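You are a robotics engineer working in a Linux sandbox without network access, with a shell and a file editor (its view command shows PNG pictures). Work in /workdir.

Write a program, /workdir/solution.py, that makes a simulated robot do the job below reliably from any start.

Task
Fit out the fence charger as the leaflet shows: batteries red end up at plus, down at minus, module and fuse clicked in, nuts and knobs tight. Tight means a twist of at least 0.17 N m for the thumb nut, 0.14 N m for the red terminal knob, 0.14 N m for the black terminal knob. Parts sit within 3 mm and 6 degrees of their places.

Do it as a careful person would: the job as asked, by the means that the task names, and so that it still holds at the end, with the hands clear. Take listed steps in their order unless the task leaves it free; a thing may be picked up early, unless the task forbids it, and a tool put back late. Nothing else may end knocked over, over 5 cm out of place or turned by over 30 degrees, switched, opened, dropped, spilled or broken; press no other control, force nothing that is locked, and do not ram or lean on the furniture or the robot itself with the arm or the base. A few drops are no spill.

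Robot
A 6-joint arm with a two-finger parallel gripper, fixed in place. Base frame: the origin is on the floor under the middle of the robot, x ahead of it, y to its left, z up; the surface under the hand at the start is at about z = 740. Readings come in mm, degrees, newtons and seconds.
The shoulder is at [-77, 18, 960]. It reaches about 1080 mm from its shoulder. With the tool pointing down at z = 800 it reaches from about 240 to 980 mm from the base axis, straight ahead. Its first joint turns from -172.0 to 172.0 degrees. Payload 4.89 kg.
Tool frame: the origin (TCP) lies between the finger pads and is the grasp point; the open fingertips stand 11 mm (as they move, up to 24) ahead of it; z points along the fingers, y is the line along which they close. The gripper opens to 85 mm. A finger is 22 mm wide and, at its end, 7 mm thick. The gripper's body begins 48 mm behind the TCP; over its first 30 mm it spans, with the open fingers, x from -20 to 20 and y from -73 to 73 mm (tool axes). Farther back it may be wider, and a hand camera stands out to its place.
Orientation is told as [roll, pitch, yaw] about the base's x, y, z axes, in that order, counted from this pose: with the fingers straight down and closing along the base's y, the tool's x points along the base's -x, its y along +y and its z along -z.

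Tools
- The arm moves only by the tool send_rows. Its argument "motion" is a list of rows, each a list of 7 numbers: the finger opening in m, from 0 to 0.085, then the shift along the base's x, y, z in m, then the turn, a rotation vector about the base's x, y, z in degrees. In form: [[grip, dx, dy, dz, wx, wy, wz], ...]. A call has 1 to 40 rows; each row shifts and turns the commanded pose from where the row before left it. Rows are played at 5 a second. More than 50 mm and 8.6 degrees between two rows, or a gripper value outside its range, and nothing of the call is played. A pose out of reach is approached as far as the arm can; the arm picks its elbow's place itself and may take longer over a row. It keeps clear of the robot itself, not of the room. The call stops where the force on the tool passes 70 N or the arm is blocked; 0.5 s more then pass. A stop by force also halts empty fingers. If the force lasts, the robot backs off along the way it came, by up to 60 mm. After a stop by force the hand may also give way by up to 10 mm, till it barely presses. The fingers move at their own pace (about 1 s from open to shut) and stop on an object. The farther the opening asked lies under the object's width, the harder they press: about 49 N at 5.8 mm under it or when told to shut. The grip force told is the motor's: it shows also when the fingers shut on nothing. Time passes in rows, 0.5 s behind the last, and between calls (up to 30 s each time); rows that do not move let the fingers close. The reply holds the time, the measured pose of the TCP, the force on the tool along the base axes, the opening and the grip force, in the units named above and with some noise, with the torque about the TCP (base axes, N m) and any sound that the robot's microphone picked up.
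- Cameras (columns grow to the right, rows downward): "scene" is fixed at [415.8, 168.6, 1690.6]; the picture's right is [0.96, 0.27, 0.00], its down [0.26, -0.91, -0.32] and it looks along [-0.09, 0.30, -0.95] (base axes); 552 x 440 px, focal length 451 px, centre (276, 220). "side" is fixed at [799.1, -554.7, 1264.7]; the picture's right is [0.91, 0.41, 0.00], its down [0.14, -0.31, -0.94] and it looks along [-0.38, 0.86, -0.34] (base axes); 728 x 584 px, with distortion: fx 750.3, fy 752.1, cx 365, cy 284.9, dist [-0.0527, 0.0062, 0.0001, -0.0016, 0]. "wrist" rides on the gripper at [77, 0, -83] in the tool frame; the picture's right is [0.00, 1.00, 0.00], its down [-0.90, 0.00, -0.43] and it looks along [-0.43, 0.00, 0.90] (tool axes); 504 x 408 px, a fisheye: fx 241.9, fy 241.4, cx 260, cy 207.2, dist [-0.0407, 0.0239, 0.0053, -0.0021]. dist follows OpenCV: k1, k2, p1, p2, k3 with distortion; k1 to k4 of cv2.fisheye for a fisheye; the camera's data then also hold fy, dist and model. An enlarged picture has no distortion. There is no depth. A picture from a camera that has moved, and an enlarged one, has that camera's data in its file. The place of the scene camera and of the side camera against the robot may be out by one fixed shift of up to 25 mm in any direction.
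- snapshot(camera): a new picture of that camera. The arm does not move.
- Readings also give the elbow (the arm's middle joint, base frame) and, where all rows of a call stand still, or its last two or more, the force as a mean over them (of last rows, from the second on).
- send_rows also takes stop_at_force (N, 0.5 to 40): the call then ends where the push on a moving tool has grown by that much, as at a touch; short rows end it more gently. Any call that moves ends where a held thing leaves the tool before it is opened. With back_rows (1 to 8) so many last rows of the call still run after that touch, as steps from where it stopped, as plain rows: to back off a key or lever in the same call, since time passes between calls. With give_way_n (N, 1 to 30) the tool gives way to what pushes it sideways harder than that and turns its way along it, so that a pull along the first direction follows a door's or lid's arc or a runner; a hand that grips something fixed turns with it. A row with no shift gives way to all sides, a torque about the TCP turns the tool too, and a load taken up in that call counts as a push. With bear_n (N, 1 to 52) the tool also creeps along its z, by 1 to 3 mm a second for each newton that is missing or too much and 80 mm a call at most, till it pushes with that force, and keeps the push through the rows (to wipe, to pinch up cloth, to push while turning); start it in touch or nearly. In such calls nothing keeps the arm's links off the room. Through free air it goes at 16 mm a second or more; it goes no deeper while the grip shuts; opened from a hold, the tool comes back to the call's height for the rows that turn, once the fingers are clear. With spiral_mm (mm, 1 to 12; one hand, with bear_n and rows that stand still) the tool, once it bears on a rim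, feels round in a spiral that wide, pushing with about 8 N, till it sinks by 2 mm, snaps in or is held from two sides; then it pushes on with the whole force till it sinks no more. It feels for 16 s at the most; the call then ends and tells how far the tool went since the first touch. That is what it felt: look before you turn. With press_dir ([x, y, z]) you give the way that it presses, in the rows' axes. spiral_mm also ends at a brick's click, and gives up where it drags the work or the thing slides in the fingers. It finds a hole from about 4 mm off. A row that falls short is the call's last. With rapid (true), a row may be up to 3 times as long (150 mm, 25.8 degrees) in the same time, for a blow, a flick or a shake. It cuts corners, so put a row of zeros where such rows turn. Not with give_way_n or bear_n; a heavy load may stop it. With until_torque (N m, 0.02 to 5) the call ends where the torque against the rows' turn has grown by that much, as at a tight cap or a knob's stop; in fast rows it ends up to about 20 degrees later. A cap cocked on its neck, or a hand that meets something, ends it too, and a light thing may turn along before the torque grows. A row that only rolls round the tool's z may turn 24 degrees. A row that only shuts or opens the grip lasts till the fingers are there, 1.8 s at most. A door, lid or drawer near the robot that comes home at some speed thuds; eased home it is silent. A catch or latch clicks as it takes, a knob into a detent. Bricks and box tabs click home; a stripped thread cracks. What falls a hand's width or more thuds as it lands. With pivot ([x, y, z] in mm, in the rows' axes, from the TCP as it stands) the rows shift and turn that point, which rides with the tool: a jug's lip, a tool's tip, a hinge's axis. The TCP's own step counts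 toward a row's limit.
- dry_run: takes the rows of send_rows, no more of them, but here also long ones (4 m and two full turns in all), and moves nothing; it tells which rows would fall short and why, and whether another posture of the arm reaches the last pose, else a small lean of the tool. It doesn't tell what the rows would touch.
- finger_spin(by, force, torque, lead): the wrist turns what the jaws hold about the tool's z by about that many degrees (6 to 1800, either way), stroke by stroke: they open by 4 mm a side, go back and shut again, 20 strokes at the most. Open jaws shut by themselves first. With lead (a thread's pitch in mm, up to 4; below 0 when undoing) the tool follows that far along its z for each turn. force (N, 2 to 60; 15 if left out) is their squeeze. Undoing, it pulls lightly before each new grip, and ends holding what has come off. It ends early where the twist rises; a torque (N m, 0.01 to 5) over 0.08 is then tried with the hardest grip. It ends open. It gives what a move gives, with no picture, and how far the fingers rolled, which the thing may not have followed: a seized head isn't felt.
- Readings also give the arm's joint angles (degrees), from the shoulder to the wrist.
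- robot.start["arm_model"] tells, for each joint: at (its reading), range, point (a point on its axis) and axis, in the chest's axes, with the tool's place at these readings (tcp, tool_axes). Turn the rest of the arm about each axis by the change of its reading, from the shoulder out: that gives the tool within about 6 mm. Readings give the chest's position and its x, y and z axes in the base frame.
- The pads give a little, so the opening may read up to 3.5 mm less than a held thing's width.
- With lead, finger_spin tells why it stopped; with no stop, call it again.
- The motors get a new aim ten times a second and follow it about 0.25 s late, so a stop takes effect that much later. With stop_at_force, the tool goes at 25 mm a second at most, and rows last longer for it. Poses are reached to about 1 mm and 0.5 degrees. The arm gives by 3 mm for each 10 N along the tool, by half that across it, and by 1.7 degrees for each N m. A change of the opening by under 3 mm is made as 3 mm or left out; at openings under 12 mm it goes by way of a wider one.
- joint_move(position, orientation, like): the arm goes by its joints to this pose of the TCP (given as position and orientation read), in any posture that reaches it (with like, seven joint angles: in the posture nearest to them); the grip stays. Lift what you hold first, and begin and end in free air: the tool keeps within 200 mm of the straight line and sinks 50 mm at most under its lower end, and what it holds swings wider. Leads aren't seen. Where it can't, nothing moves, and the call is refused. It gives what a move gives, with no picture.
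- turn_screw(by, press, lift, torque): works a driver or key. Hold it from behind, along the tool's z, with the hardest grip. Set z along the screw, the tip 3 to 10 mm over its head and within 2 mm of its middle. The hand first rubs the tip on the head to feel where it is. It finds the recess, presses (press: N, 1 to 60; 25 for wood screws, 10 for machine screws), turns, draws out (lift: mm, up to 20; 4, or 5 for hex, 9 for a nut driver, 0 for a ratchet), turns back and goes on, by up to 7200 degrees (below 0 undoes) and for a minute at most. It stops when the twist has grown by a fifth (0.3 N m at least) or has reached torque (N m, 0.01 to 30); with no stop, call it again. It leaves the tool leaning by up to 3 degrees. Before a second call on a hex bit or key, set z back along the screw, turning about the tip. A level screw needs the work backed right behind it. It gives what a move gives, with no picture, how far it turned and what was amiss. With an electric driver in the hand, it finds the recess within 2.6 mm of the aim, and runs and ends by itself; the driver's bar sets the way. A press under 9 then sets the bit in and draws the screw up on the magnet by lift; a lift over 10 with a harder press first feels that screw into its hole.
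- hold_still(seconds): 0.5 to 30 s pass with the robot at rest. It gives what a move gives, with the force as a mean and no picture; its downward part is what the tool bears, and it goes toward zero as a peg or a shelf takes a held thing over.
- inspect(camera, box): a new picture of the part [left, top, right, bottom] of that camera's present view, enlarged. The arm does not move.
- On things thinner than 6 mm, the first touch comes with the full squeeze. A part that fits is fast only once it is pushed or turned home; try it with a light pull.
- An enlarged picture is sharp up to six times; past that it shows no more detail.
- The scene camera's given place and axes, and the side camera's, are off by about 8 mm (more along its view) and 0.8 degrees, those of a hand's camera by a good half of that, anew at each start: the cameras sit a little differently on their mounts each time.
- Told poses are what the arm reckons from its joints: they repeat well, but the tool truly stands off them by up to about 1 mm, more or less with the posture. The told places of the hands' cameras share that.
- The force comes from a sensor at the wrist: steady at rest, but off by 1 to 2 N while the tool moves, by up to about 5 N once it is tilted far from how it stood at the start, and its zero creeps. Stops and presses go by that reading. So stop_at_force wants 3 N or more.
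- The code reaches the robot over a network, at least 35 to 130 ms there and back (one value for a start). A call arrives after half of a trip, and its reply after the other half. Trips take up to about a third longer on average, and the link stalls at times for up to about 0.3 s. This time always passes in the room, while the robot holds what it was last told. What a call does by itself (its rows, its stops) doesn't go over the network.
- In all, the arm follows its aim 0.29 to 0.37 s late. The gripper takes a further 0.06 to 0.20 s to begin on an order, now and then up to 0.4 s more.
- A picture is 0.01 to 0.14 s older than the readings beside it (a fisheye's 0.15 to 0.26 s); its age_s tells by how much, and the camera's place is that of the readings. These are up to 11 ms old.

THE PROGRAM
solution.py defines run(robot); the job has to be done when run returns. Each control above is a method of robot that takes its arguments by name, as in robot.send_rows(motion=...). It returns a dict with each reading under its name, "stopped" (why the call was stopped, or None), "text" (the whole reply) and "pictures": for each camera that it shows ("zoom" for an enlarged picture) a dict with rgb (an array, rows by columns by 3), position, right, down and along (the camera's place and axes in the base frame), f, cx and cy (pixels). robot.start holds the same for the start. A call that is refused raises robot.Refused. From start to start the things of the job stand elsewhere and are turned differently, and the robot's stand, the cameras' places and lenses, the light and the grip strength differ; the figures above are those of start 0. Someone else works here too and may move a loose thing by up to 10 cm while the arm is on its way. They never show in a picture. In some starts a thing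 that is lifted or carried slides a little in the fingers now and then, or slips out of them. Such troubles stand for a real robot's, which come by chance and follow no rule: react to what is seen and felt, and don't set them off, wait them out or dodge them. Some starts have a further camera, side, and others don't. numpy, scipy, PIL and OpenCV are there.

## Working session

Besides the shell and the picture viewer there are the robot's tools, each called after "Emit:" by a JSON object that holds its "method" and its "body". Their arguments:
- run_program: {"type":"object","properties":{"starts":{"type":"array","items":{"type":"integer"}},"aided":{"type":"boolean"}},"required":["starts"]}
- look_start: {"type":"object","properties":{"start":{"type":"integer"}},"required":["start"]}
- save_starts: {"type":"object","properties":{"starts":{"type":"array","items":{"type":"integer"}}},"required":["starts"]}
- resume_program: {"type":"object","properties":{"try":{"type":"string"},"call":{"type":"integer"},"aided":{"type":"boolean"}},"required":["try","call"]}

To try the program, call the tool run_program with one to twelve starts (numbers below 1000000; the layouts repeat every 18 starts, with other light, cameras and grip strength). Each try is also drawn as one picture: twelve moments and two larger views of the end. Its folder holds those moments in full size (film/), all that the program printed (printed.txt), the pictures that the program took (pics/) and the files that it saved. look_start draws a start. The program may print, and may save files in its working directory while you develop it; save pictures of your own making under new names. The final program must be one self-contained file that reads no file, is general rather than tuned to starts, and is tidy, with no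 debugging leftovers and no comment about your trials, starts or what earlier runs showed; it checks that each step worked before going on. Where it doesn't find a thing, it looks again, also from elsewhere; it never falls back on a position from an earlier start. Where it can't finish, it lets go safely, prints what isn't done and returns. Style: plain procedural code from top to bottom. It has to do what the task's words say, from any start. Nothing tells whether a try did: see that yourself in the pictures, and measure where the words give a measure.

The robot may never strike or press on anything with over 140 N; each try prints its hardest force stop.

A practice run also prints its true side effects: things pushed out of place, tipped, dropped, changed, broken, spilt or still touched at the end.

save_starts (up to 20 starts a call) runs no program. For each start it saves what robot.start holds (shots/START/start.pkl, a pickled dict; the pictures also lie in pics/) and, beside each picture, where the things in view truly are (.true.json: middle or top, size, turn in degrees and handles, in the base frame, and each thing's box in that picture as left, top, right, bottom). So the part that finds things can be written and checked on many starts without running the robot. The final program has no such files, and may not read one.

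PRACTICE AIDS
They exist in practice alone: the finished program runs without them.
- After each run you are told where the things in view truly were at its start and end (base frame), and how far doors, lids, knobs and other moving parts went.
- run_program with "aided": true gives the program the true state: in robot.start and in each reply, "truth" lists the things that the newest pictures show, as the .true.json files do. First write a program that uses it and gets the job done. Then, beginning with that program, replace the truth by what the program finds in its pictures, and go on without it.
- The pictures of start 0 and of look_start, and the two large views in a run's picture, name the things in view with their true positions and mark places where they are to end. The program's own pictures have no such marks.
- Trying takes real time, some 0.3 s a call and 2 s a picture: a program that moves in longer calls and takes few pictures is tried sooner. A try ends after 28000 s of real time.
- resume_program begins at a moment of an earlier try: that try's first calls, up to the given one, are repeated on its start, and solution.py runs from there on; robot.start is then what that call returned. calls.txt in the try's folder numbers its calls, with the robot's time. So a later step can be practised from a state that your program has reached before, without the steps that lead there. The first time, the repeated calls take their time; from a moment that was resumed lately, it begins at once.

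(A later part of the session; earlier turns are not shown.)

Emit:
{"method": "run_program", "body": {"starts": [252,253,254,255,256,257,258,259,260,261,262,263], "aided": true}}

```text
start 252: the program ran to its end; ended at 1116 s after 598 calls; force stops 0; side effects: none; picture: runs/020_start252/film.png
truly, at the start (base frame, mm): fence charger case middle [393.0, 506.0, 785.0], turned -46.0 degrees; battery middle [114.0, 713.0, 762.0], turned -45.0 degrees; battery middle [153.0, 672.0, 762.0], turned -45.0 degrees; battery middle [192.0, 633.0, 762.0], turned -45.0 degrees; battery middle [179.0, 778.0, 762.0], turned -45.0 degrees; battery middle [219.0, 738.0, 762.0], turned -45.0 degrees; battery middle [257.0, 698.0, 762.0], turned -45.0 degrees; battery cover middle [456.0, 234.0, 761.0], turned 145.0 degrees; thumb nut middle [149.0, 567.0, 747.0], turned -100.0 degrees; thumb nut middle [215.0, 529.0, 747.0], turned -35.0 degrees; red terminal knob middle [231.0, 434.0, 751.0], turned 68.0 degrees; black terminal knob middle [319.0, 424.0, 751.0], turned 8.0 degrees; pulse module middle [548.0, 535.0, 755.0], turned 50.0 degrees; blade fuse middle [523.0, 346.0, 762.0], turned -45.0 degrees
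truly, at the end (base frame, mm): fence charger case middle [393.0, 505.0, 785.0], turned -46.0 degrees; battery middle [336.0, 599.0, 779.0], turned -152.0 degrees; battery middle [302.0, 567.0, 779.0], turned 147.0 degrees; battery middle [368.0, 565.0, 779.0], turned 144.0 degrees; battery middle [335.0, 533.0, 779.0], turned -168.0 degrees; battery middle [401.0, 532.0, 779.0], turned 162.0 degrees; battery middle [367.0, 498.0, 779.0], turned 132.0 degrees; battery cover middle [350.0, 549.0, 809.0], turned -46.0 degrees; thumb nut middle [404.0, 494.0, 821.0], turned -145.0 degrees; thumb nut middle [299.0, 604.0, 821.0], turned -47.0 degrees; red terminal knob middle [411.0, 431.0, 799.0], turned 67.0 degrees; black terminal knob middle [450.0, 391.0, 799.0], turned -8.0 degrees; pulse module middle [497.0, 443.0, 802.0], turned 134.0 degrees; blade fuse middle [459.0, 483.0, 794.0], turned -46.0 degrees; leaflet middle [607.0, 714.0, 873.0], turned -43.0 degrees
598 1116s Done: the fence charger is fitted out.
calls 598 clock 1115.8 real 1166 cpu 75

start 253: the program ran to its end; ended at 1118 s after 590 calls; force stops 0; side effects: none; picture: runs/020_start253/film.png
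truly, at the start (base frame, mm): fence charger case middle [282.0, 615.0, 785.0], turned 122.0 degrees; battery middle [8.0, 819.0, 762.0], turned -45.0 degrees; battery middle [47.0, 778.0, 762.0], turned -45.0 degrees; battery middle [86.0, 739.0, 762.0], turned -45.0 degrees; battery middle [73.0, 884.0, 762.0], turned -45.0 degrees; battery middle [113.0, 844.0, 762.0], turned -45.0 degrees; battery middle [151.0, 804.0, 762.0], turned -45.0 degrees; battery cover middle [579.0, 353.0, 761.0], turned -98.0 degrees; thumb nut middle [151.0, 488.0, 747.0], turned -83.0 degrees; thumb nut middle [182.0, 451.0, 747.0], turned -44.0 degrees; red terminal knob middle [239.0, 457.0, 751.0], turned 20.0 degrees; black terminal knob middle [342.0, 404.0, 751.0], turned -21.0 degrees; pulse module middle [504.0, 562.0, 755.0], turned -136.0 degrees; blade fuse middle [422.0, 383.0, 744.0], turned 56.0 degrees
truly, at the end (base frame, mm): fence charger case middle [282.0, 615.0, 785.0], turned 122.0 degrees; battery middle [269.0, 592.0, 779.0], turned 152.0 degrees; battery middle [358.0, 537.0, 779.0], turned 167.0 degrees; battery middle [308.0, 617.0, 779.0], turned 179.0 degrees; battery middle [333.0, 576.0, 779.0], turned 163.0 degrees; battery middle [318.0, 512.0, 779.0], turned 138.0 degrees; battery middle [293.0, 552.0, 779.0], turned 164.0 degrees; battery cover middle [314.0, 564.0, 809.0], turned -58.0 degrees; thumb nut middle [354.0, 499.0, 821.0], turned -137.0 degrees; thumb nut middle [273.0, 629.0, 821.0], turned -64.0 degrees; red terminal knob middle [279.0, 691.0, 799.0], turned 35.0 degrees; black terminal knob middle [250.0, 739.0, 799.0], turned -7.0 degrees; pulse module middle [193.0, 698.0, 802.0], turned 122.0 degrees; blade fuse middle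 [222.0, 651.0, 794.0], turned 122.0 degrees; leaflet middle [490.0, 811.0, 873.0], turned -39.0 degrees
590 1118s Done: the fence charger is fitted out.
calls 590 clock 1118.1 real 1182 cpu 39

start 254: the program ran to its end; ended at 1051 s after 593 calls; force stops 0; side effects: none; picture: runs/020_start254/film.png
truly, at the start (base frame, mm): fence charger case middle [325.0, 657.0, 785.0], turned -49.0 degrees; battery middle [79.0, 890.0, 762.0], turned -45.0 degrees; battery middle [117.0, 849.0, 762.0], turned -45.0 degrees; battery middle [157.0, 809.0, 762.0], turned -45.0 degrees; battery middle [144.0, 955.0, 762.0], turned -45.0 degrees; battery middle [184.0, 915.0, 762.0], turned -45.0 degrees; battery middle [222.0, 874.0, 762.0], turned -45.0 degrees; battery cover middle [570.0, 415.0, 761.0], turned -120.0 degrees; thumb nut middle [127.0, 691.0, 747.0], turned -65.0 degrees; thumb nut middle [215.0, 484.0, 747.0], turned -95.0 degrees; red terminal knob middle [214.0, 567.0, 751.0], turned 139.0 degrees; black terminal knob middle [304.0, 492.0, 751.0], turned -48.0 degrees; pulse module middle [530.0, 566.0, 770.0], turned -45.0 degrees; blade fuse middle [431.0, 482.0, 744.0], turned -123.0 degrees
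truly, at the end (base frame, mm): fence charger case middle [325.0, 657.0, 785.0], turned -50.0 degrees; battery middle [273.0, 754.0, 779.0], turned -155.0 degrees; battery middle [238.0, 723.0, 779.0], turned 154.0 degrees; battery middle [303.0, 718.0, 779.0], turned 141.0 degrees; battery middle [334.0, 682.0, 779.0], turned 174.0 degrees; battery middle [268.0, 687.0, 779.0], turned -173.0 degrees; battery middle [298.0, 651.0, 779.0], turned 140.0 degrees; battery cover middle [286.0, 704.0, 809.0], turned -49.0 degrees; thumb nut middle [236.0, 761.0, 821.0], turned -83.0 degrees; thumb nut middle [335.0, 645.0, 821.0], turned -117.0 degrees; red terminal knob middle [338.0, 582.0, 799.0], turned 136.0 degrees; black terminal knob middle [375.0, 540.0, 799.0], turned -60.0 degrees; pulse module middle [425.0, 589.0, 802.0], turned -49.0 degrees; blade fuse middle [389.0, 631.0, 795.0], turned -50.0 degrees; leaflet middle [610.0, 768.0, 873.0], turned -45.0 degrees
593 1051s Done: the fence charger is fitted out.
calls 593 clock 1050.8 real 1133 cpu 49

start 255: the program ran to its end; ended at 1016 s after 530 calls; force stops 0; side effects: none; picture: runs/020_start255/film.png
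truly, at the start (base frame, mm): fence charger case middle [397.0, 645.0, 785.0], turned -39.0 degrees; battery middle [79.0, 819.0, 762.0], turned -45.0 degrees; battery middle [117.0, 778.0, 762.0], turned -45.0 degrees; battery middle [157.0, 739.0, 762.0], turned -45.0 degrees; battery middle [144.0, 884.0, 762.0], turned -45.0 degrees; battery middle [184.0, 844.0, 762.0], turned -45.0 degrees; battery middle [222.0, 804.0, 762.0], turned -45.0 degrees; battery cover middle [632.0, 340.0, 761.0], turned -14.0 degrees; thumb nut middle [217.0, 653.0, 747.0], turned 94.0 degrees; thumb nut middle [256.0, 609.0, 747.0], turned -117.0 degrees; red terminal knob middle [261.0, 537.0, 751.0], turned -159.0 degrees; black terminal knob middle [393.0, 471.0, 751.0], turned 37.0 degrees; pulse module middle [530.0, 495.0, 770.0], turned -45.0 degrees; blade fuse middle [395.0, 386.0, 744.0], turned -169.0 degrees; tree spindle middle [739.0, 173.0, 854.0], turned -45.0 degrees; pillar middle [817.0, 300.0, 834.0], turned -45.0 degrees
truly, at the end (base frame, mm): fence charger case middle [397.0, 644.0, 785.0], turned -39.0 degrees; battery middle [328.0, 729.0, 779.0], turned -160.0 degrees; battery middle [299.0, 692.0, 779.0], turned 154.0 degrees; battery middle [365.0, 699.0, 779.0], turned -177.0 degrees; battery middle [335.0, 663.0, 779.0], turned -175.0 degrees; battery middle [402.0, 670.0, 779.0], turned 169.0 degrees; battery middle [372.0, 634.0, 779.0], turned 140.0 degrees; battery cover middle [350.0, 681.0, 809.0], turned 141.0 degrees; thumb nut middle [291.0, 729.0, 821.0], turned 72.0 degrees; thumb nut middle [410.0, 634.0, 821.0], turned -141.0 degrees; red terminal knob middle [425.0, 573.0, 799.0], turned -164.0 degrees; black terminal knob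 middle [468.0, 538.0, 799.0], turned 29.0 degrees; pulse module middle [508.0, 595.0, 802.0], turned -39.0 degrees; blade fuse middle [466.0, 630.0, 794.0], turned -39.0 degrees; leaflet middle [539.0, 791.0, 873.0], turned -44.0 degrees
530 1016s Done: the fence charger is fitted out.
calls 530 clock 1015.8 real 1139 cpu 42

start 256: the program ran to its end; ended at 1042 s after 542 calls; force stops 0; side effects: none; picture: runs/020_start256/film.png
truly, at the start (base frame, mm): fence charger case middle [326.0, 634.0, 785.0], turned -41.0 degrees; battery middle [43.0, 784.0, 762.0], turned -45.0 degrees; battery middle [82.0, 743.0, 762.0], turned -45.0 degrees; battery middle [121.0, 703.0, 762.0], turned -45.0 degrees; battery middle [108.0, 849.0, 762.0], turned -45.0 degrees; battery middle [148.0, 809.0, 762.0], turned -45.0 degrees; battery middle [187.0, 768.0, 762.0], turned -45.0 degrees; battery cover middle [470.0, 230.0, 761.0], turned 46.0 degrees; thumb nut middle [148.0, 617.0, 747.0], turned 18.0 degrees; thumb nut middle [235.0, 539.0, 747.0], turned -70.0 degrees; red terminal knob middle [279.0, 457.0, 751.0], turned -74.0 degrees; black terminal knob middle [241.0, 405.0, 751.0], turned -32.0 degrees; pulse module middle [560.0, 501.0, 755.0], turned 38.0 degrees; blade fuse middle [453.0, 417.0, 762.0], turned -45.0 degrees
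truly, at the end (base frame, mm): fence charger case middle [325.0, 634.0, 785.0], turned -41.0 degrees; battery middle [260.0, 723.0, 779.0], turned -158.0 degrees; battery middle [229.0, 687.0, 779.0], turned 145.0 degrees; battery middle [295.0, 692.0, 779.0], turned 152.0 degrees; battery middle [331.0, 661.0, 779.0], turned 176.0 degrees; battery middle [265.0, 656.0, 779.0], turned -178.0 degrees; battery middle [300.0, 626.0, 779.0], turned 148.0 degrees; battery cover middle [280.0, 674.0, 809.0], turned 139.0 degrees; thumb nut middle [223.0, 724.0, 821.0], turned -18.0 degrees; thumb nut middle [337.0, 624.0, 821.0], turned -95.0 degrees; red terminal knob middle [350.0, 563.0, 799.0], turned -63.0 degrees; black terminal knob middle [393.0, 526.0, 799.0], turned -30.0 degrees; pulse module middle [435.0, 582.0, 802.0], turned 139.0 degrees; blade fuse middle [393.0, 618.0, 794.0], turned 140.0 degrees; leaflet middle [529.0, 796.0, 873.0], turned -40.0 degrees
542 1041s Done: the fence charger is fitted out.
calls 542 clock 1041.4 real 1144 cpu 55

start 257: the program ran to its end; ended at 1083 s after 591 calls; force stops 0; side effects: none; picture: runs/020_start257/film.png
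truly, at the start (base frame, mm): fence charger case middle [588.0, 258.0, 785.0], turned 108.0 degrees; battery middle [535.0, 573.0, 762.0], turned -90.0 degrees; battery middle [533.0, 517.0, 762.0], turned -90.0 degrees; battery middle [533.0, 461.0, 762.0], turned -90.0 degrees; battery middle [627.0, 573.0, 762.0], turned -90.0 degrees; battery middle [627.0, 517.0, 762.0], turned -90.0 degrees; battery middle [625.0, 461.0, 762.0], turned -90.0 degrees; battery cover middle [455.0, -177.0, 761.0], turned -46.0 degrees; thumb nut middle [449.0, 327.0, 747.0], turned -140.0 degrees; thumb nut middle [398.0, 304.0, 747.0], turned 91.0 degrees; red terminal knob middle [392.0, 212.0, 751.0], turned 24.0 degrees; black terminal knob middle [453.0, 23.0, 751.0], turned 129.0 degrees; pulse module middle [671.0, -57.0, 755.0], turned 180.0 degrees; blade fuse middle [556.0, -42.0, 744.0], turned -66.0 degrees; leaflet middle [869.0, 146.0, 873.0], turned -87.0 degrees
truly, at the end (base frame, mm): fence charger case middle [587.0, 258.0, 785.0], turned 108.0 degrees; battery middle [569.0, 239.0, 779.0], turned 106.0 degrees; battery middle [613.0, 254.0, 779.0], turned 76.0 degrees; battery middle [643.0, 164.0, 779.0], turned 151.0 degrees; battery middle [598.0, 150.0, 779.0], turned 47.0 degrees; battery middle [627.0, 209.0, 779.0], turned 152.0 degrees; battery middle [584.0, 194.0, 779.0], turned 133.0 degrees; battery cover middle [605.0, 202.0, 809.0], turned -72.0 degrees; thumb nut middle [582.0, 274.0, 821.0], turned -167.0 degrees; thumb nut middle [630.0, 129.0, 821.0], turned 56.0 degrees; red terminal knob middle [602.0, 333.0, 799.0], turned 29.0 degrees; black terminal knob middle [584.0, 386.0, 799.0], turned 165.0 degrees; pulse module middle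 [519.0, 360.0, 802.0], turned -72.0 degrees; blade fuse middle [537.0, 307.0, 794.0], turned 108.0 degrees; leaflet middle [869.0, 146.0, 873.0], turned -87.0 degrees
591 1083s Done: the fence charger is fitted out.
calls 591 clock 1083.2 real 1145 cpu 40

start 258: the program ran to its end; ended at 646 s after 350 calls; force stops 0; side effects: none; picture: runs/020_start258/film.png
truly, at the start (base frame, mm): fence charger case middle [613.0, 201.0, 785.0], turned -82.0 degrees; battery middle [535.0, 523.0, 762.0], turned -90.0 degrees; battery middle [533.0, 467.0, 762.0], turned -90.0 degrees; battery middle [533.0, 411.0, 762.0], turned -90.0 degrees; battery middle [627.0, 523.0, 762.0], turned -90.0 degrees; battery middle [627.0, 467.0, 762.0], turned -90.0 degrees; battery middle [625.0, 411.0, 762.0], turned -90.0 degrees; battery cover middle [549.0, -232.0, 761.0], turned -160.0 degrees; thumb nut middle [320.0, 186.0, 747.0], turned -55.0 degrees; thumb nut middle [439.0, 256.0, 747.0], turned 129.0 degrees; red terminal knob middle [471.0, 53.0, 751.0], turned 94.0 degrees; black terminal knob middle [446.0, 134.0, 751.0], turned -72.0 degrees; pulse module middle [696.0, 8.0, 755.0], turned -69.0 degrees; blade fuse middle [491.0, -5.0, 744.0], turned -50.0 degrees
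truly, at the end (base frame, mm): fence charger case middle [613.0, 201.0, 785.0], turned -82.0 degrees; battery middle [622.0, 311.0, 779.0], turned 65.0 degrees; battery middle [575.0, 304.0, 779.0], turned 113.0 degrees; battery middle [628.0, 264.0, 779.0], turned 111.0 degrees; battery middle [581.0, 257.0, 779.0], turned 141.0 degrees; battery middle [635.0, 218.0, 779.0], turned 127.0 degrees; battery middle [588.0, 211.0, 779.0], turned 99.0 degrees; battery cover middle [605.0, 260.0, 809.0], turned -82.0 degrees; thumb nut middle [320.0, 186.0, 747.0], turned -55.0 degrees; thumb nut middle [615.0, 185.0, 821.0], turned 107.0 degrees; red terminal knob middle [471.0, 53.0, 751.0], turned 94.0 degrees; black terminal knob middle [446.0, 134.0, 751.0], turned -72.0 degrees; pulse module middle [696.0, 8.0, 755.0], turned -69.0 degrees; blade fuse middle [491.0, -5.0, 744.0], turned -50.0 degrees; leaflet middle [843.0, 117.0, 873.0], turned -95.0 degrees
348 640s Stopped: the nut could not be fitted.
350 646s Not done: nut, module, fuse, red knob, black knob
calls 350 clock 645.7 real 546 cpu 58

start 259: the program ran to its end; ended at 1069 s after 581 calls; force stops 0; side effects: none; picture: runs/020_start259/film.png
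truly, at the start (base frame, mm): fence charger case middle [394.0, 712.0, 785.0], turned -46.0 degrees; battery middle [114.0, 854.0, 762.0], turned -45.0 degrees; battery middle [153.0, 814.0, 762.0], turned -45.0 degrees; battery middle [192.0, 774.0, 762.0], turned -45.0 degrees; battery middle [179.0, 919.0, 762.0], turned -45.0 degrees; battery middle [219.0, 880.0, 762.0], turned -45.0 degrees; battery middle [257.0, 839.0, 762.0], turned -45.0 degrees; battery cover middle [583.0, 291.0, 761.0], turned 127.0 degrees; thumb nut middle [279.0, 614.0, 747.0], turned 122.0 degrees; thumb nut middle [223.0, 659.0, 747.0], turned 115.0 degrees; red terminal knob middle [349.0, 527.0, 751.0], turned 179.0 degrees; black terminal knob middle [400.0, 431.0, 751.0], turned -96.0 degrees; pulse module middle [663.0, 624.0, 755.0], turned 21.0 degrees; blade fuse middle [577.0, 445.0, 744.0], turned 139.0 degrees
truly, at the end (base frame, mm): fence charger case middle [394.0, 712.0, 785.0], turned -46.0 degrees; battery middle [336.0, 805.0, 779.0], turned -151.0 degrees; battery middle [302.0, 773.0, 779.0], turned 162.0 degrees; battery middle [368.0, 771.0, 779.0], turned 141.0 degrees; battery middle [335.0, 739.0, 779.0], turned -166.0 degrees; battery middle [401.0, 737.0, 779.0], turned 163.0 degrees; battery middle [367.0, 705.0, 779.0], turned 146.0 degrees; battery cover middle [353.0, 755.0, 809.0], turned -46.0 degrees; thumb nut middle [299.0, 809.0, 821.0], turned 116.0 degrees; thumb nut middle [405.0, 700.0, 821.0], turned 96.0 degrees; red terminal knob middle [412.0, 638.0, 799.0], turned -177.0 degrees; black terminal knob middle [451.0, 598.0, 799.0], turned -99.0 degrees; pulse module middle [498.0, 650.0, 802.0], turned 134.0 degrees; blade fuse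 middle [460.0, 690.0, 795.0], turned 134.0 degrees; leaflet middle [513.0, 929.0, 873.0], turned -35.0 degrees
581 1069s Done: the fence charger is fitted out.
calls 581 clock 1068.7 real 1187 cpu 39

start 260: the program ran to its end; ended at 1080 s after 546 calls; force stops 0; side effects: none; picture: runs/020_start260/film.png
truly, at the start (base frame, mm): fence charger case middle [287.0, 640.0, 785.0], turned 136.0 degrees; battery middle [8.0, 819.0, 762.0], turned -45.0 degrees; battery middle [47.0, 778.0, 762.0], turned -45.0 degrees; battery middle [86.0, 739.0, 762.0], turned -45.0 degrees; battery middle [73.0, 884.0, 762.0], turned -45.0 degrees; battery middle [113.0, 844.0, 762.0], turned -45.0 degrees; battery middle [151.0, 804.0, 762.0], turned -45.0 degrees; battery cover middle [539.0, 318.0, 761.0], turned -69.0 degrees; thumb nut middle [92.0, 510.0, 747.0], turned -5.0 degrees; thumb nut middle [251.0, 536.0, 747.0], turned -171.0 degrees; red terminal knob middle [329.0, 447.0, 751.0], turned 44.0 degrees; black terminal knob middle [106.0, 439.0, 751.0], turned -22.0 degrees; pulse module middle [460.0, 495.0, 770.0], turned -45.0 degrees; blade fuse middle [359.0, 329.0, 744.0], turned -33.0 degrees; tree spindle middle [668.0, 173.0, 854.0], turned -45.0 degrees; pillar middle [746.0, 300.0, 834.0], turned -45.0 degrees
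truly, at the end (base frame, mm): fence charger case middle [286.0, 641.0, 785.0], turned 136.0 degrees; battery middle [346.0, 617.0, 779.0], turned 146.0 degrees; battery middle [379.0, 584.0, 779.0], turned 175.0 degrees; battery middle [312.0, 649.0, 779.0], turned -145.0 degrees; battery middle [278.0, 616.0, 779.0], turned -163.0 degrees; battery middle [347.0, 550.0, 779.0], turned 142.0 degrees; battery middle [313.0, 583.0, 779.0], turned 148.0 degrees; battery cover middle [330.0, 600.0, 809.0], turned 136.0 degrees; thumb nut middle [275.0, 652.0, 821.0], turned -28.0 degrees; thumb nut middle [384.0, 547.0, 821.0], turned 158.0 degrees; red terminal knob middle [265.0, 714.0, 799.0], turned 75.0 degrees; black terminal knob middle [225.0, 753.0, 799.0], turned -19.0 degrees; pulse module middle [180.0, 700.0, 802.0], turned -44.0 degrees; blade fuse middle [219.0, 662.0, 794.0], turned 136.0 degrees; leaflet middle [531.0, 749.0, 873.0], turned -41.0 degrees
546 1080s Done: the fence charger is fitted out.
calls 546 clock 1080.1 real 1156 cpu 40

start 261: the program ran to its end; ended at 1103 s after 564 calls; force stops 0; side effects: none; picture: runs/020_start261/film.png
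truly, at the start (base frame, mm): fence charger case middle [513.0, 612.0, 785.0], turned -41.0 degrees; battery middle [220.0, 819.0, 762.0], turned -45.0 degrees; battery middle [259.0, 778.0, 762.0], turned -45.0 degrees; battery middle [298.0, 739.0, 762.0], turned -45.0 degrees; battery middle [285.0, 884.0, 762.0], turned -45.0 degrees; battery middle [325.0, 844.0, 762.0], turned -45.0 degrees; battery middle [363.0, 804.0, 762.0], turned -45.0 degrees; battery cover middle [748.0, 306.0, 761.0], turned 157.0 degrees; thumb nut middle [467.0, 510.0, 747.0], turned -50.0 degrees; thumb nut middle [315.0, 550.0, 747.0], turned 21.0 degrees; red terminal knob middle [447.0, 420.0, 751.0], turned -111.0 degrees; black terminal knob middle [487.0, 456.0, 751.0], turned -86.0 degrees; pulse module middle [674.0, 614.0, 755.0], turned -146.0 degrees; blade fuse middle [789.0, 540.0, 744.0], turned -56.0 degrees
truly, at the end (base frame, mm): fence charger case middle [512.0, 612.0, 785.0], turned -41.0 degrees; battery middle [518.0, 638.0, 779.0], turned 166.0 degrees; battery middle [416.0, 665.0, 779.0], turned 148.0 degrees; battery middle [483.0, 670.0, 779.0], turned 138.0 degrees; battery middle [451.0, 633.0, 779.0], turned -164.0 degrees; battery middle [447.0, 701.0, 779.0], turned 106.0 degrees; battery middle [487.0, 603.0, 779.0], turned 152.0 degrees; battery cover middle [467.0, 650.0, 809.0], turned 139.0 degrees; thumb nut middle [410.0, 701.0, 821.0], turned -60.0 degrees; thumb nut middle [524.0, 602.0, 821.0], turned -2.0 degrees; red terminal knob middle [537.0, 540.0, 799.0], turned -107.0 degrees; black terminal knob middle [580.0, 503.0, 799.0], turned -79.0 degrees; pulse module middle [622.0, 559.0, 802.0], turned 139.0 degrees; blade fuse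 middle [580.0, 596.0, 794.0], turned 139.0 degrees; leaflet middle [667.0, 860.0, 873.0], turned -39.0 degrees
564 1103s Done: the fence charger is fitted out.
calls 564 clock 1102.9 real 1159 cpu 59

start 262: the program ran to its end; ended at 1013 s after 557 calls; force stops 0; side effects: none; picture: runs/020_start262/film.png
truly, at the start (base frame, mm): fence charger case middle [312.0, 578.0, 785.0], turned 135.0 degrees; battery middle [44.0, 784.0, 762.0], turned -45.0 degrees; battery middle [82.0, 743.0, 762.0], turned -45.0 degrees; battery middle [122.0, 703.0, 762.0], turned -45.0 degrees; battery middle [109.0, 849.0, 762.0], turned -45.0 degrees; battery middle [148.0, 809.0, 762.0], turned -45.0 degrees; battery middle [187.0, 768.0, 762.0], turned -45.0 degrees; battery cover middle [613.0, 301.0, 761.0], turned 144.0 degrees; thumb nut middle [44.0, 560.0, 747.0], turned 57.0 degrees; thumb nut middle [166.0, 585.0, 747.0], turned -48.0 degrees; red terminal knob middle [317.0, 422.0, 751.0], turned -55.0 degrees; black terminal knob middle [282.0, 360.0, 751.0], turned 14.0 degrees; pulse module middle [495.0, 460.0, 770.0], turned -45.0 degrees; blade fuse middle [410.0, 336.0, 744.0], turned -35.0 degrees
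truly, at the end (base frame, mm): fence charger case middle [311.0, 579.0, 785.0], turned 135.0 degrees; battery middle [370.0, 553.0, 779.0], turned -165.0 degrees; battery middle [404.0, 520.0, 779.0], turned 179.0 degrees; battery middle [336.0, 586.0, 779.0], turned -166.0 degrees; battery middle [372.0, 486.0, 779.0], turned 148.0 degrees; battery middle [304.0, 553.0, 779.0], turned -164.0 degrees; battery middle [338.0, 520.0, 779.0], turned 148.0 degrees; battery cover middle [355.0, 537.0, 809.0], turned -45.0 degrees; thumb nut middle [408.0, 483.0, 821.0], turned 7.0 degrees; thumb nut middle [300.0, 590.0, 821.0], turned -67.0 degrees; red terminal knob middle [291.0, 652.0, 799.0], turned -39.0 degrees; black terminal knob middle [251.0, 691.0, 799.0], turned 30.0 degrees; pulse module middle [205.0, 638.0, 802.0], turned -45.0 degrees; blade fuse middle [244.0, 600.0, 794.0], turned 136.0 degrees; leaflet middle [568.0, 679.0, 873.0], turned -51.0 degrees
557 1013s Done: the fence charger is fitted out.
calls 557 clock 1013.2 real 1139 cpu 39

start 263: the program ran to its end; ended at 1121 s after 592 calls; force stops 0; side effects: none; picture: runs/020_start263/film.png
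truly, at the start (base frame, mm): fence charger case middle [419.0, 622.0, 785.0], turned -33.0 degrees; battery middle [114.0, 784.0, 762.0], turned -45.0 degrees; battery middle [153.0, 743.0, 762.0], turned -45.0 degrees; battery middle [192.0, 703.0, 762.0], turned -45.0 degrees; battery middle [179.0, 849.0, 762.0], turned -45.0 degrees; battery middle [219.0, 809.0, 762.0], turned -45.0 degrees; battery middle [257.0, 768.0, 762.0], turned -45.0 degrees; battery cover middle [479.0, 245.0, 761.0], turned -175.0 degrees; thumb nut middle [324.0, 526.0, 747.0], turned -44.0 degrees; thumb nut middle [264.0, 455.0, 747.0], turned -2.0 degrees; red terminal knob middle [274.0, 364.0, 751.0], turned 140.0 degrees; black terminal knob middle [388.0, 453.0, 751.0], turned 177.0 degrees; pulse module middle [637.0, 331.0, 755.0], turned -100.0 degrees; blade fuse middle [523.0, 417.0, 762.0], turned -45.0 degrees; pillar middle [852.0, 265.0, 834.0], turned -45.0 degrees; tree spindle middle [774.0, 138.0, 854.0], turned -45.0 degrees
truly, at the end (base frame, mm): fence charger case middle [419.0, 621.0, 785.0], turned -33.0 degrees; battery middle [421.0, 648.0, 779.0], turned -168.0 degrees; battery middle [317.0, 660.0, 779.0], turned 147.0 degrees; battery middle [382.0, 674.0, 779.0], turned 146.0 degrees; battery middle [357.0, 634.0, 779.0], turned -155.0 degrees; battery middle [343.0, 699.0, 779.0], turned 116.0 degrees; battery middle [396.0, 608.0, 779.0], turned 146.0 degrees; battery cover middle [370.0, 653.0, 809.0], turned 147.0 degrees; thumb nut middle [433.0, 612.0, 821.0], turned -60.0 degrees; thumb nut middle [306.0, 696.0, 821.0], turned -2.0 degrees; red terminal knob middle [453.0, 553.0, 799.0], turned 146.0 degrees; black terminal knob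 middle [500.0, 522.0, 799.0], turned 179.0 degrees; pulse module middle [535.0, 583.0, 802.0], turned 148.0 degrees; blade fuse middle [489.0, 613.0, 794.0], turned -32.0 degrees; leaflet middle [634.0, 716.0, 873.0], turned -42.0 degrees
592 1121s Done: the fence charger is fitted out.
calls 592 clock 1121.4 real 1185 cpu 71
```

```bash
cd /workdir && ls && wc -l p1.py p2.py && sed -n 1,10p runs/020_start258/log.txt | cut -c1-200 && grep -n "" runs/020_start258/log.txt | tail -120 | cut -c1-220
```

```text
__pycache__
build.py
cal.pkl
calls.py
caseviews.pkl
chaos_stub.py
core.py
dbg.py
dev.py
drops.pkl
e1.py
e2.py
e3.py
e4.py
e5.py
e6.py
e7.py
e8.py
e9.py
ed.py
exp_drop.py
final.py
final_v1.py
geo.py
geo2.py
geo3.py
holds.pkl
hover.pkl
lay.py
lib0.py
mont.py
p1.py
p2.py
pics
reach.npy
res.py
runs
shots
show.py
sim.py
solution.py
start0
stub.py
t1.py
t10.py
t11.py
t12.py
t13.py
t14.py
t2.py
t20.py
t21.py
t22.py
t23.py
t24.py
t25.py
t26.py
t27.py
t28.py
t29.py
t3.py
t30.py
t4.py
t40.py
t41.py
t42.py
t43.py
t44.py
t45.py
t46.py
t47.py
t48.py
t49.py
t5.py
t50.py
t51.py
t52.py
t53.py
t54.py
t6.py
t60.py
t61.py
t62.py
t63.py
t64.py
t65.py
t66.py
t7.py
t70.py
t71.py
t72.py
t73.py
t74.py
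t75.py
t76.py
t77.py
t78.py
t79.py
t8.py
t80.py
t81.py
t82.py
t9.py
threaded.pkl
v
vis.py
x0.npy
  605 p1.py
 1132 p2.py
 1737 total
13 22s leaflet 0.787759524262283
17 31s calibrated 0.8701964133219471 touch error 0.17947422996570594
23 45s == fit ('battery',)
25 49s battery at [543. 411. 762.] 0.95 grip 33 41 2.5 lean 35 rest False
27 57s   close look [-0.6 -0.7  0.  -0.   0.   0.1] 0.88
34 68s   gripped battery gap 33.3 force [1.  0.7 0.3] touched False
38 78s   case [-0.72  0.84  0.49  0.    0.    0.15] 0.74
39 78s   hold [ 0.7 -1.2  0.5] [ 0.   0.  -0.9] 0.95 [2]
43 88s   try 0 in by 28.4 True force [ 0.3  0.4 -0.1] off [-0.5 -0.3] 
46 91s   seen battery height -0.2 score 0.96
22:76 140s   try 1 in by 2.5 False force [-0.5  0.7  0.3] off [-0.9 -0.5] 
23:81 151s   try 2 in by 28.8 True force [-0.1  0.   0.5] off [ 0.5 -0.4] 
24:84 154s   seen battery height -0.3 score 0.74
25:84 154s fitted battery
26:84 154s == fit ('battery',)
27:86 157s battery at [635. 410. 762.] 0.91 grip 33 41 2.5 lean 35 rest False
28:88 164s   close look [-0.9 -0.4  0.   0.   0.   0. ] 0.9
29:93 172s   gripped battery gap 33.3 force [1.3 0.2 0.7] touched False
30:97 182s   case [ 0.31 -0.09 -0.23  0.    0.   -0.13] 0.74
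31:98 182s   hold [ 1.  -1.2  0.6] [ 0.  -0.1 -0.9] 0.87 [2]
32:100 186s   try 0 in by 2.3 False force [-1.   0.4  0.5] off [-0.3  0.4] 
33:102 187s   hold [-0.2  0.   0. ] [ 0. -0. -0.] 0.87 [0]
34:104 190s   try 1 in by 0.7 False force [-0.9 -0.2  1. ] off [-0.3 -0.2] 
35:108 200s   try 2 in by 28.5 True force [-0.2  0.3  0.3] off [0.3 0.2] 
36:111 203s   seen battery height 0.2 score 0.91
37:111 203s fitted battery
38:111 203s == fit ('battery',)
39:113 206s battery at [525. 522. 762.] 0.89 grip 33 49 0.9 lean 45 rest False
40:115 210s   close look [ 1.4  0.8  0.  -0.  -0.   0. ] 0.62
41:124 224s   gripped battery gap 32.6 force [1.7 0.5 0.9] touched False
42:128 233s   case [-1.34 -0.1   0.12  0.    0.    0.07] 0.9
43:129 233s   hold [-0.1  1.4  0.2] [-0. -0. -0.] 0.95 [0]
44:131 241s   try 0 in by 28.9 True force [-0.6  0.  -0.1] off [-0.1  0.1] 
45:134 244s   seen battery height -23.0 score 0.0
46:136 249s   seen battery height 1.2 score 0.89
47:136 249s fitted battery
48:136 249s == fit ('battery',)
49:138 251s battery at [617. 467. 762.] 0.89 grip 33 41 2.0 lean 45 rest False
50:140 255s   close look [ 1.   0.2  0.   0.  -0.   0.1] 0.66
51:149 268s   gripped battery gap 32.6 force [1.5 0.4 0.5] touched False
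52:153 278s   case [ 0.54 -0.1   0.06  0.    0.    0.11] 0.83
53:154 278s   hold [-1.2  0.9 -0.3] [ 0.  0. -0.] 0.9 [0]
54:156 286s   try 0 in by 28.6 True force [-0.4 -0.6  0.4] off [0.1 0.7] 
55:159 289s   seen battery height -26.9 score 0.0
56:161 294s   seen battery height 0.5 score 0.82
57:161 294s fitted battery
58:161 294s == fit ('battery',)
59:163 297s battery at [616. 523. 762.] 0.9 grip 33 49 0.7 lean 45 rest False
60:165 301s   close look [ 1.   0.1  0.   0.   0.  -0. ] 0.67
61:169 309s   gripped battery gap 32.6 force [1.8 0.6 0.6] touched False
62:173 318s   case [-0.45 -0.56  0.01  0.    0.    0.09] 0.83
63:174 318s   hold [-1.2  0.8 -0.4] [ 0.  0. -0.] 0.91 [0]
64:178 327s   try 0 in by 25.6 True force [ 0.  -0.2  0.2] off [ 0.2 -0.1] 
65:181 330s   seen battery height -29.3 score 0.0
66:183 335s   seen battery height 0.5 score 0.87
67:183 335s fitted battery
68:185 337s   seen battery height 1.8 score 0.82
69:185 337s   seen battery height 2.0 score 0.93
70:185 337s   seen battery height -3.6 score 0.76
71:185 337s   seen battery height 3.1 score 0.84
72:185 337s   seen battery height -0.7 score 0.53
73:185 337s   seen battery height 1.4 score 0.82
74:185 337s == fit ('cover',)
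75:187 341s cover at [ 549. -233.  753.] 1.0 grip 14 30 0.3 lean 0 rest False
76:189 344s   close look [ 0.1  0.2  0.   0.   0.  -0.1] 0.99
77:193 352s   gripped cover gap 13.9 force [-0.2  0.1  0.2] touched False
78:197 360s   case [-0.06 -0.66 -0.09  0.    0.    0.02] 0.67
79:199 363s   hold [0.5 0.3 0.3] [0.  0.1 0.3] 0.99 [1]
80:203 371s   try 0 in by 18.5 True force [1.1 2.4 2.1] off [0.5 0.5] 
81:207 375s   seen cover height 0.5 score 0.91
82:207 375s fitted cover
83:207 375s == fit ('nut',)
84:209 379s nut at [439. 256. 749.] 0.88 grip 24 40 0.0 lean 0 rest False
85:211 382s   close look [-0.1  0.2  0.   0.   0.   0.3] 0.87
86:215 390s   gripped nut gap 22.4 force [ 0.3 -0.2  0.5] touched False
87:219 396s   case [ 0.69  1.4   0.69  0.    0.   -0.11] 0.99
88:220 396s   hold [ 0.4 -0.5  0.1] [0. 0. 0.] 0.98 [0]
89:224 403s   try 0 in by 10.0 True force [ 0.   0.1 -0.2] off [-0.   0.4] 
90:231 417s   stroke 312 twist 0.02 force [ 1.5  4.  -0.2] gap 24.1  
91:235 428s   stroke 624 twist 0.0 force [-1.3  2.6  0.3] gap 22.4  
92:239 439s   stroke 936 twist 0.0 force [ 1.5  4.4 -0.2] gap 22.4  
93:243 451s   stroke 1249 twist 0.05 force [1.3 4.6 0.2] gap 22.4  
94:247 462s   stroke 1562 twist 0.01 force [ 0.6  4.4 -0.2] gap 22.4  
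95:251 474s   stroke 1874 twist 0.03 force [ 1.3  4.9 -0.1] gap 22.4  
96:255 486s   stroke 2166 twist -0.15 force [-0.4  0.2  0.2] gap 22.4 stopped in row 14: the torque grew by th 
97:261 494s     tighten 70.5 0.25 24.5 
98:262 495s     tighten 72.7 0.19 24.5 
99:263 496s     tighten 75.5 0.2 24.5 
100:264 497s     tighten 78.0 0.17 24.5 
101:265 498s     tighten 80.5 0.14 24.5 
102:266 500s     tighten 85.7 -0.03 24.1 
103:267 501s     tighten 91.0 -0.02 23.1 
104:268 502s     tighten 95.7 0.14 22.8 
105:269 503s     tighten 100.3 0.31 22.4 
106:270 504s   screwed nut 2166
107:270 504s The nut is tightened to 0.31 N m.
108:272 506s   seen nut height 0.1 score 0.9
109:272 506s fitted nut
110:272 506s == fit ('nut',)
111:282 529s   examined nut [ 689.1 -469.4  772.2] [ 0.56  0.83 -0.03] 0.37 was [ 692.7 -478.   751.6] [0. 1. 0.] 0.67
112:288 549s   case [-0.35 -0.91 -0.64  0.    0.    0.01] 0.86
113:290 551s Trying again: there is no clear way for the hand.
114:292 554s   case [-0.22  0.13 -0.12  0.    0.   -0.01] 0.85
115:298 567s Trying again: there is no clear way for the hand.
116:300 573s   case [ 0.15 -0.1   0.23  0.    0.    0.01] 0.86
117:300 573s Trying again: there is no clear way for the hand.
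118:302 574s   case [ 0.2   0.02 -0.13  0.    0.   -0.02] 0.85
119:306 580s Trying again: there is no clear way for the hand.
120:308 583s   case [-0.06  0.09 -0.04  0.    0.    0.01] 0.87
121:308 583s Trying again: there is no clear way for the hand.
122:310 585s   case [-0.04 -0.    0.02  0.    0.    0.  ] 0.86
123:314 591s Trying again: there is no clear way for the hand.
124:316 594s   case [ 0.07 -0.17  0.07  0.    0.   -0.02] 0.86
125:316 594s Trying again: there is no clear way for the hand.
126:318 596s   case [ 0.04  0.41 -0.15  0.    0.    0.02] 0.86
127:322 601s Trying again: there is no clear way for the hand.
128:324 604s   case [-0.04 -0.22  0.04  0.    0.   -0.03] 0.85
129:324 604s Trying again: there is no clear way for the hand.
130:326 606s   case [ 0.05 -0.07  0.11  0.    0.    0.01] 0.86
131:330 612s Trying again: there is no clear way for the hand.
132:332 615s   case [-0.12  0.05 -0.06  0.    0.   -0.01] 0.85
133:332 615s Trying again: there is no clear way for the hand.
134:334 617s   case [ 0.05 -0.18  0.03  0.    0.    0.02] 0.84
135:338 623s Trying again: there is no clear way for the hand.
136:340 626s   case [0.13 0.33 0.02 0.   0.   0.  ] 0.86
137:340 626s Trying again: there is no clear way for the hand.
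138:342 628s   case [-0.01  0.02  0.02  0.    0.   -0.  ] 0.86
139:348 640s Trying again: there is no clear way for the hand.
140:348 640s Stopped: the nut could not be fitted.
141:350 646s Not done: nut, module, fuse, red knob, black knob
```

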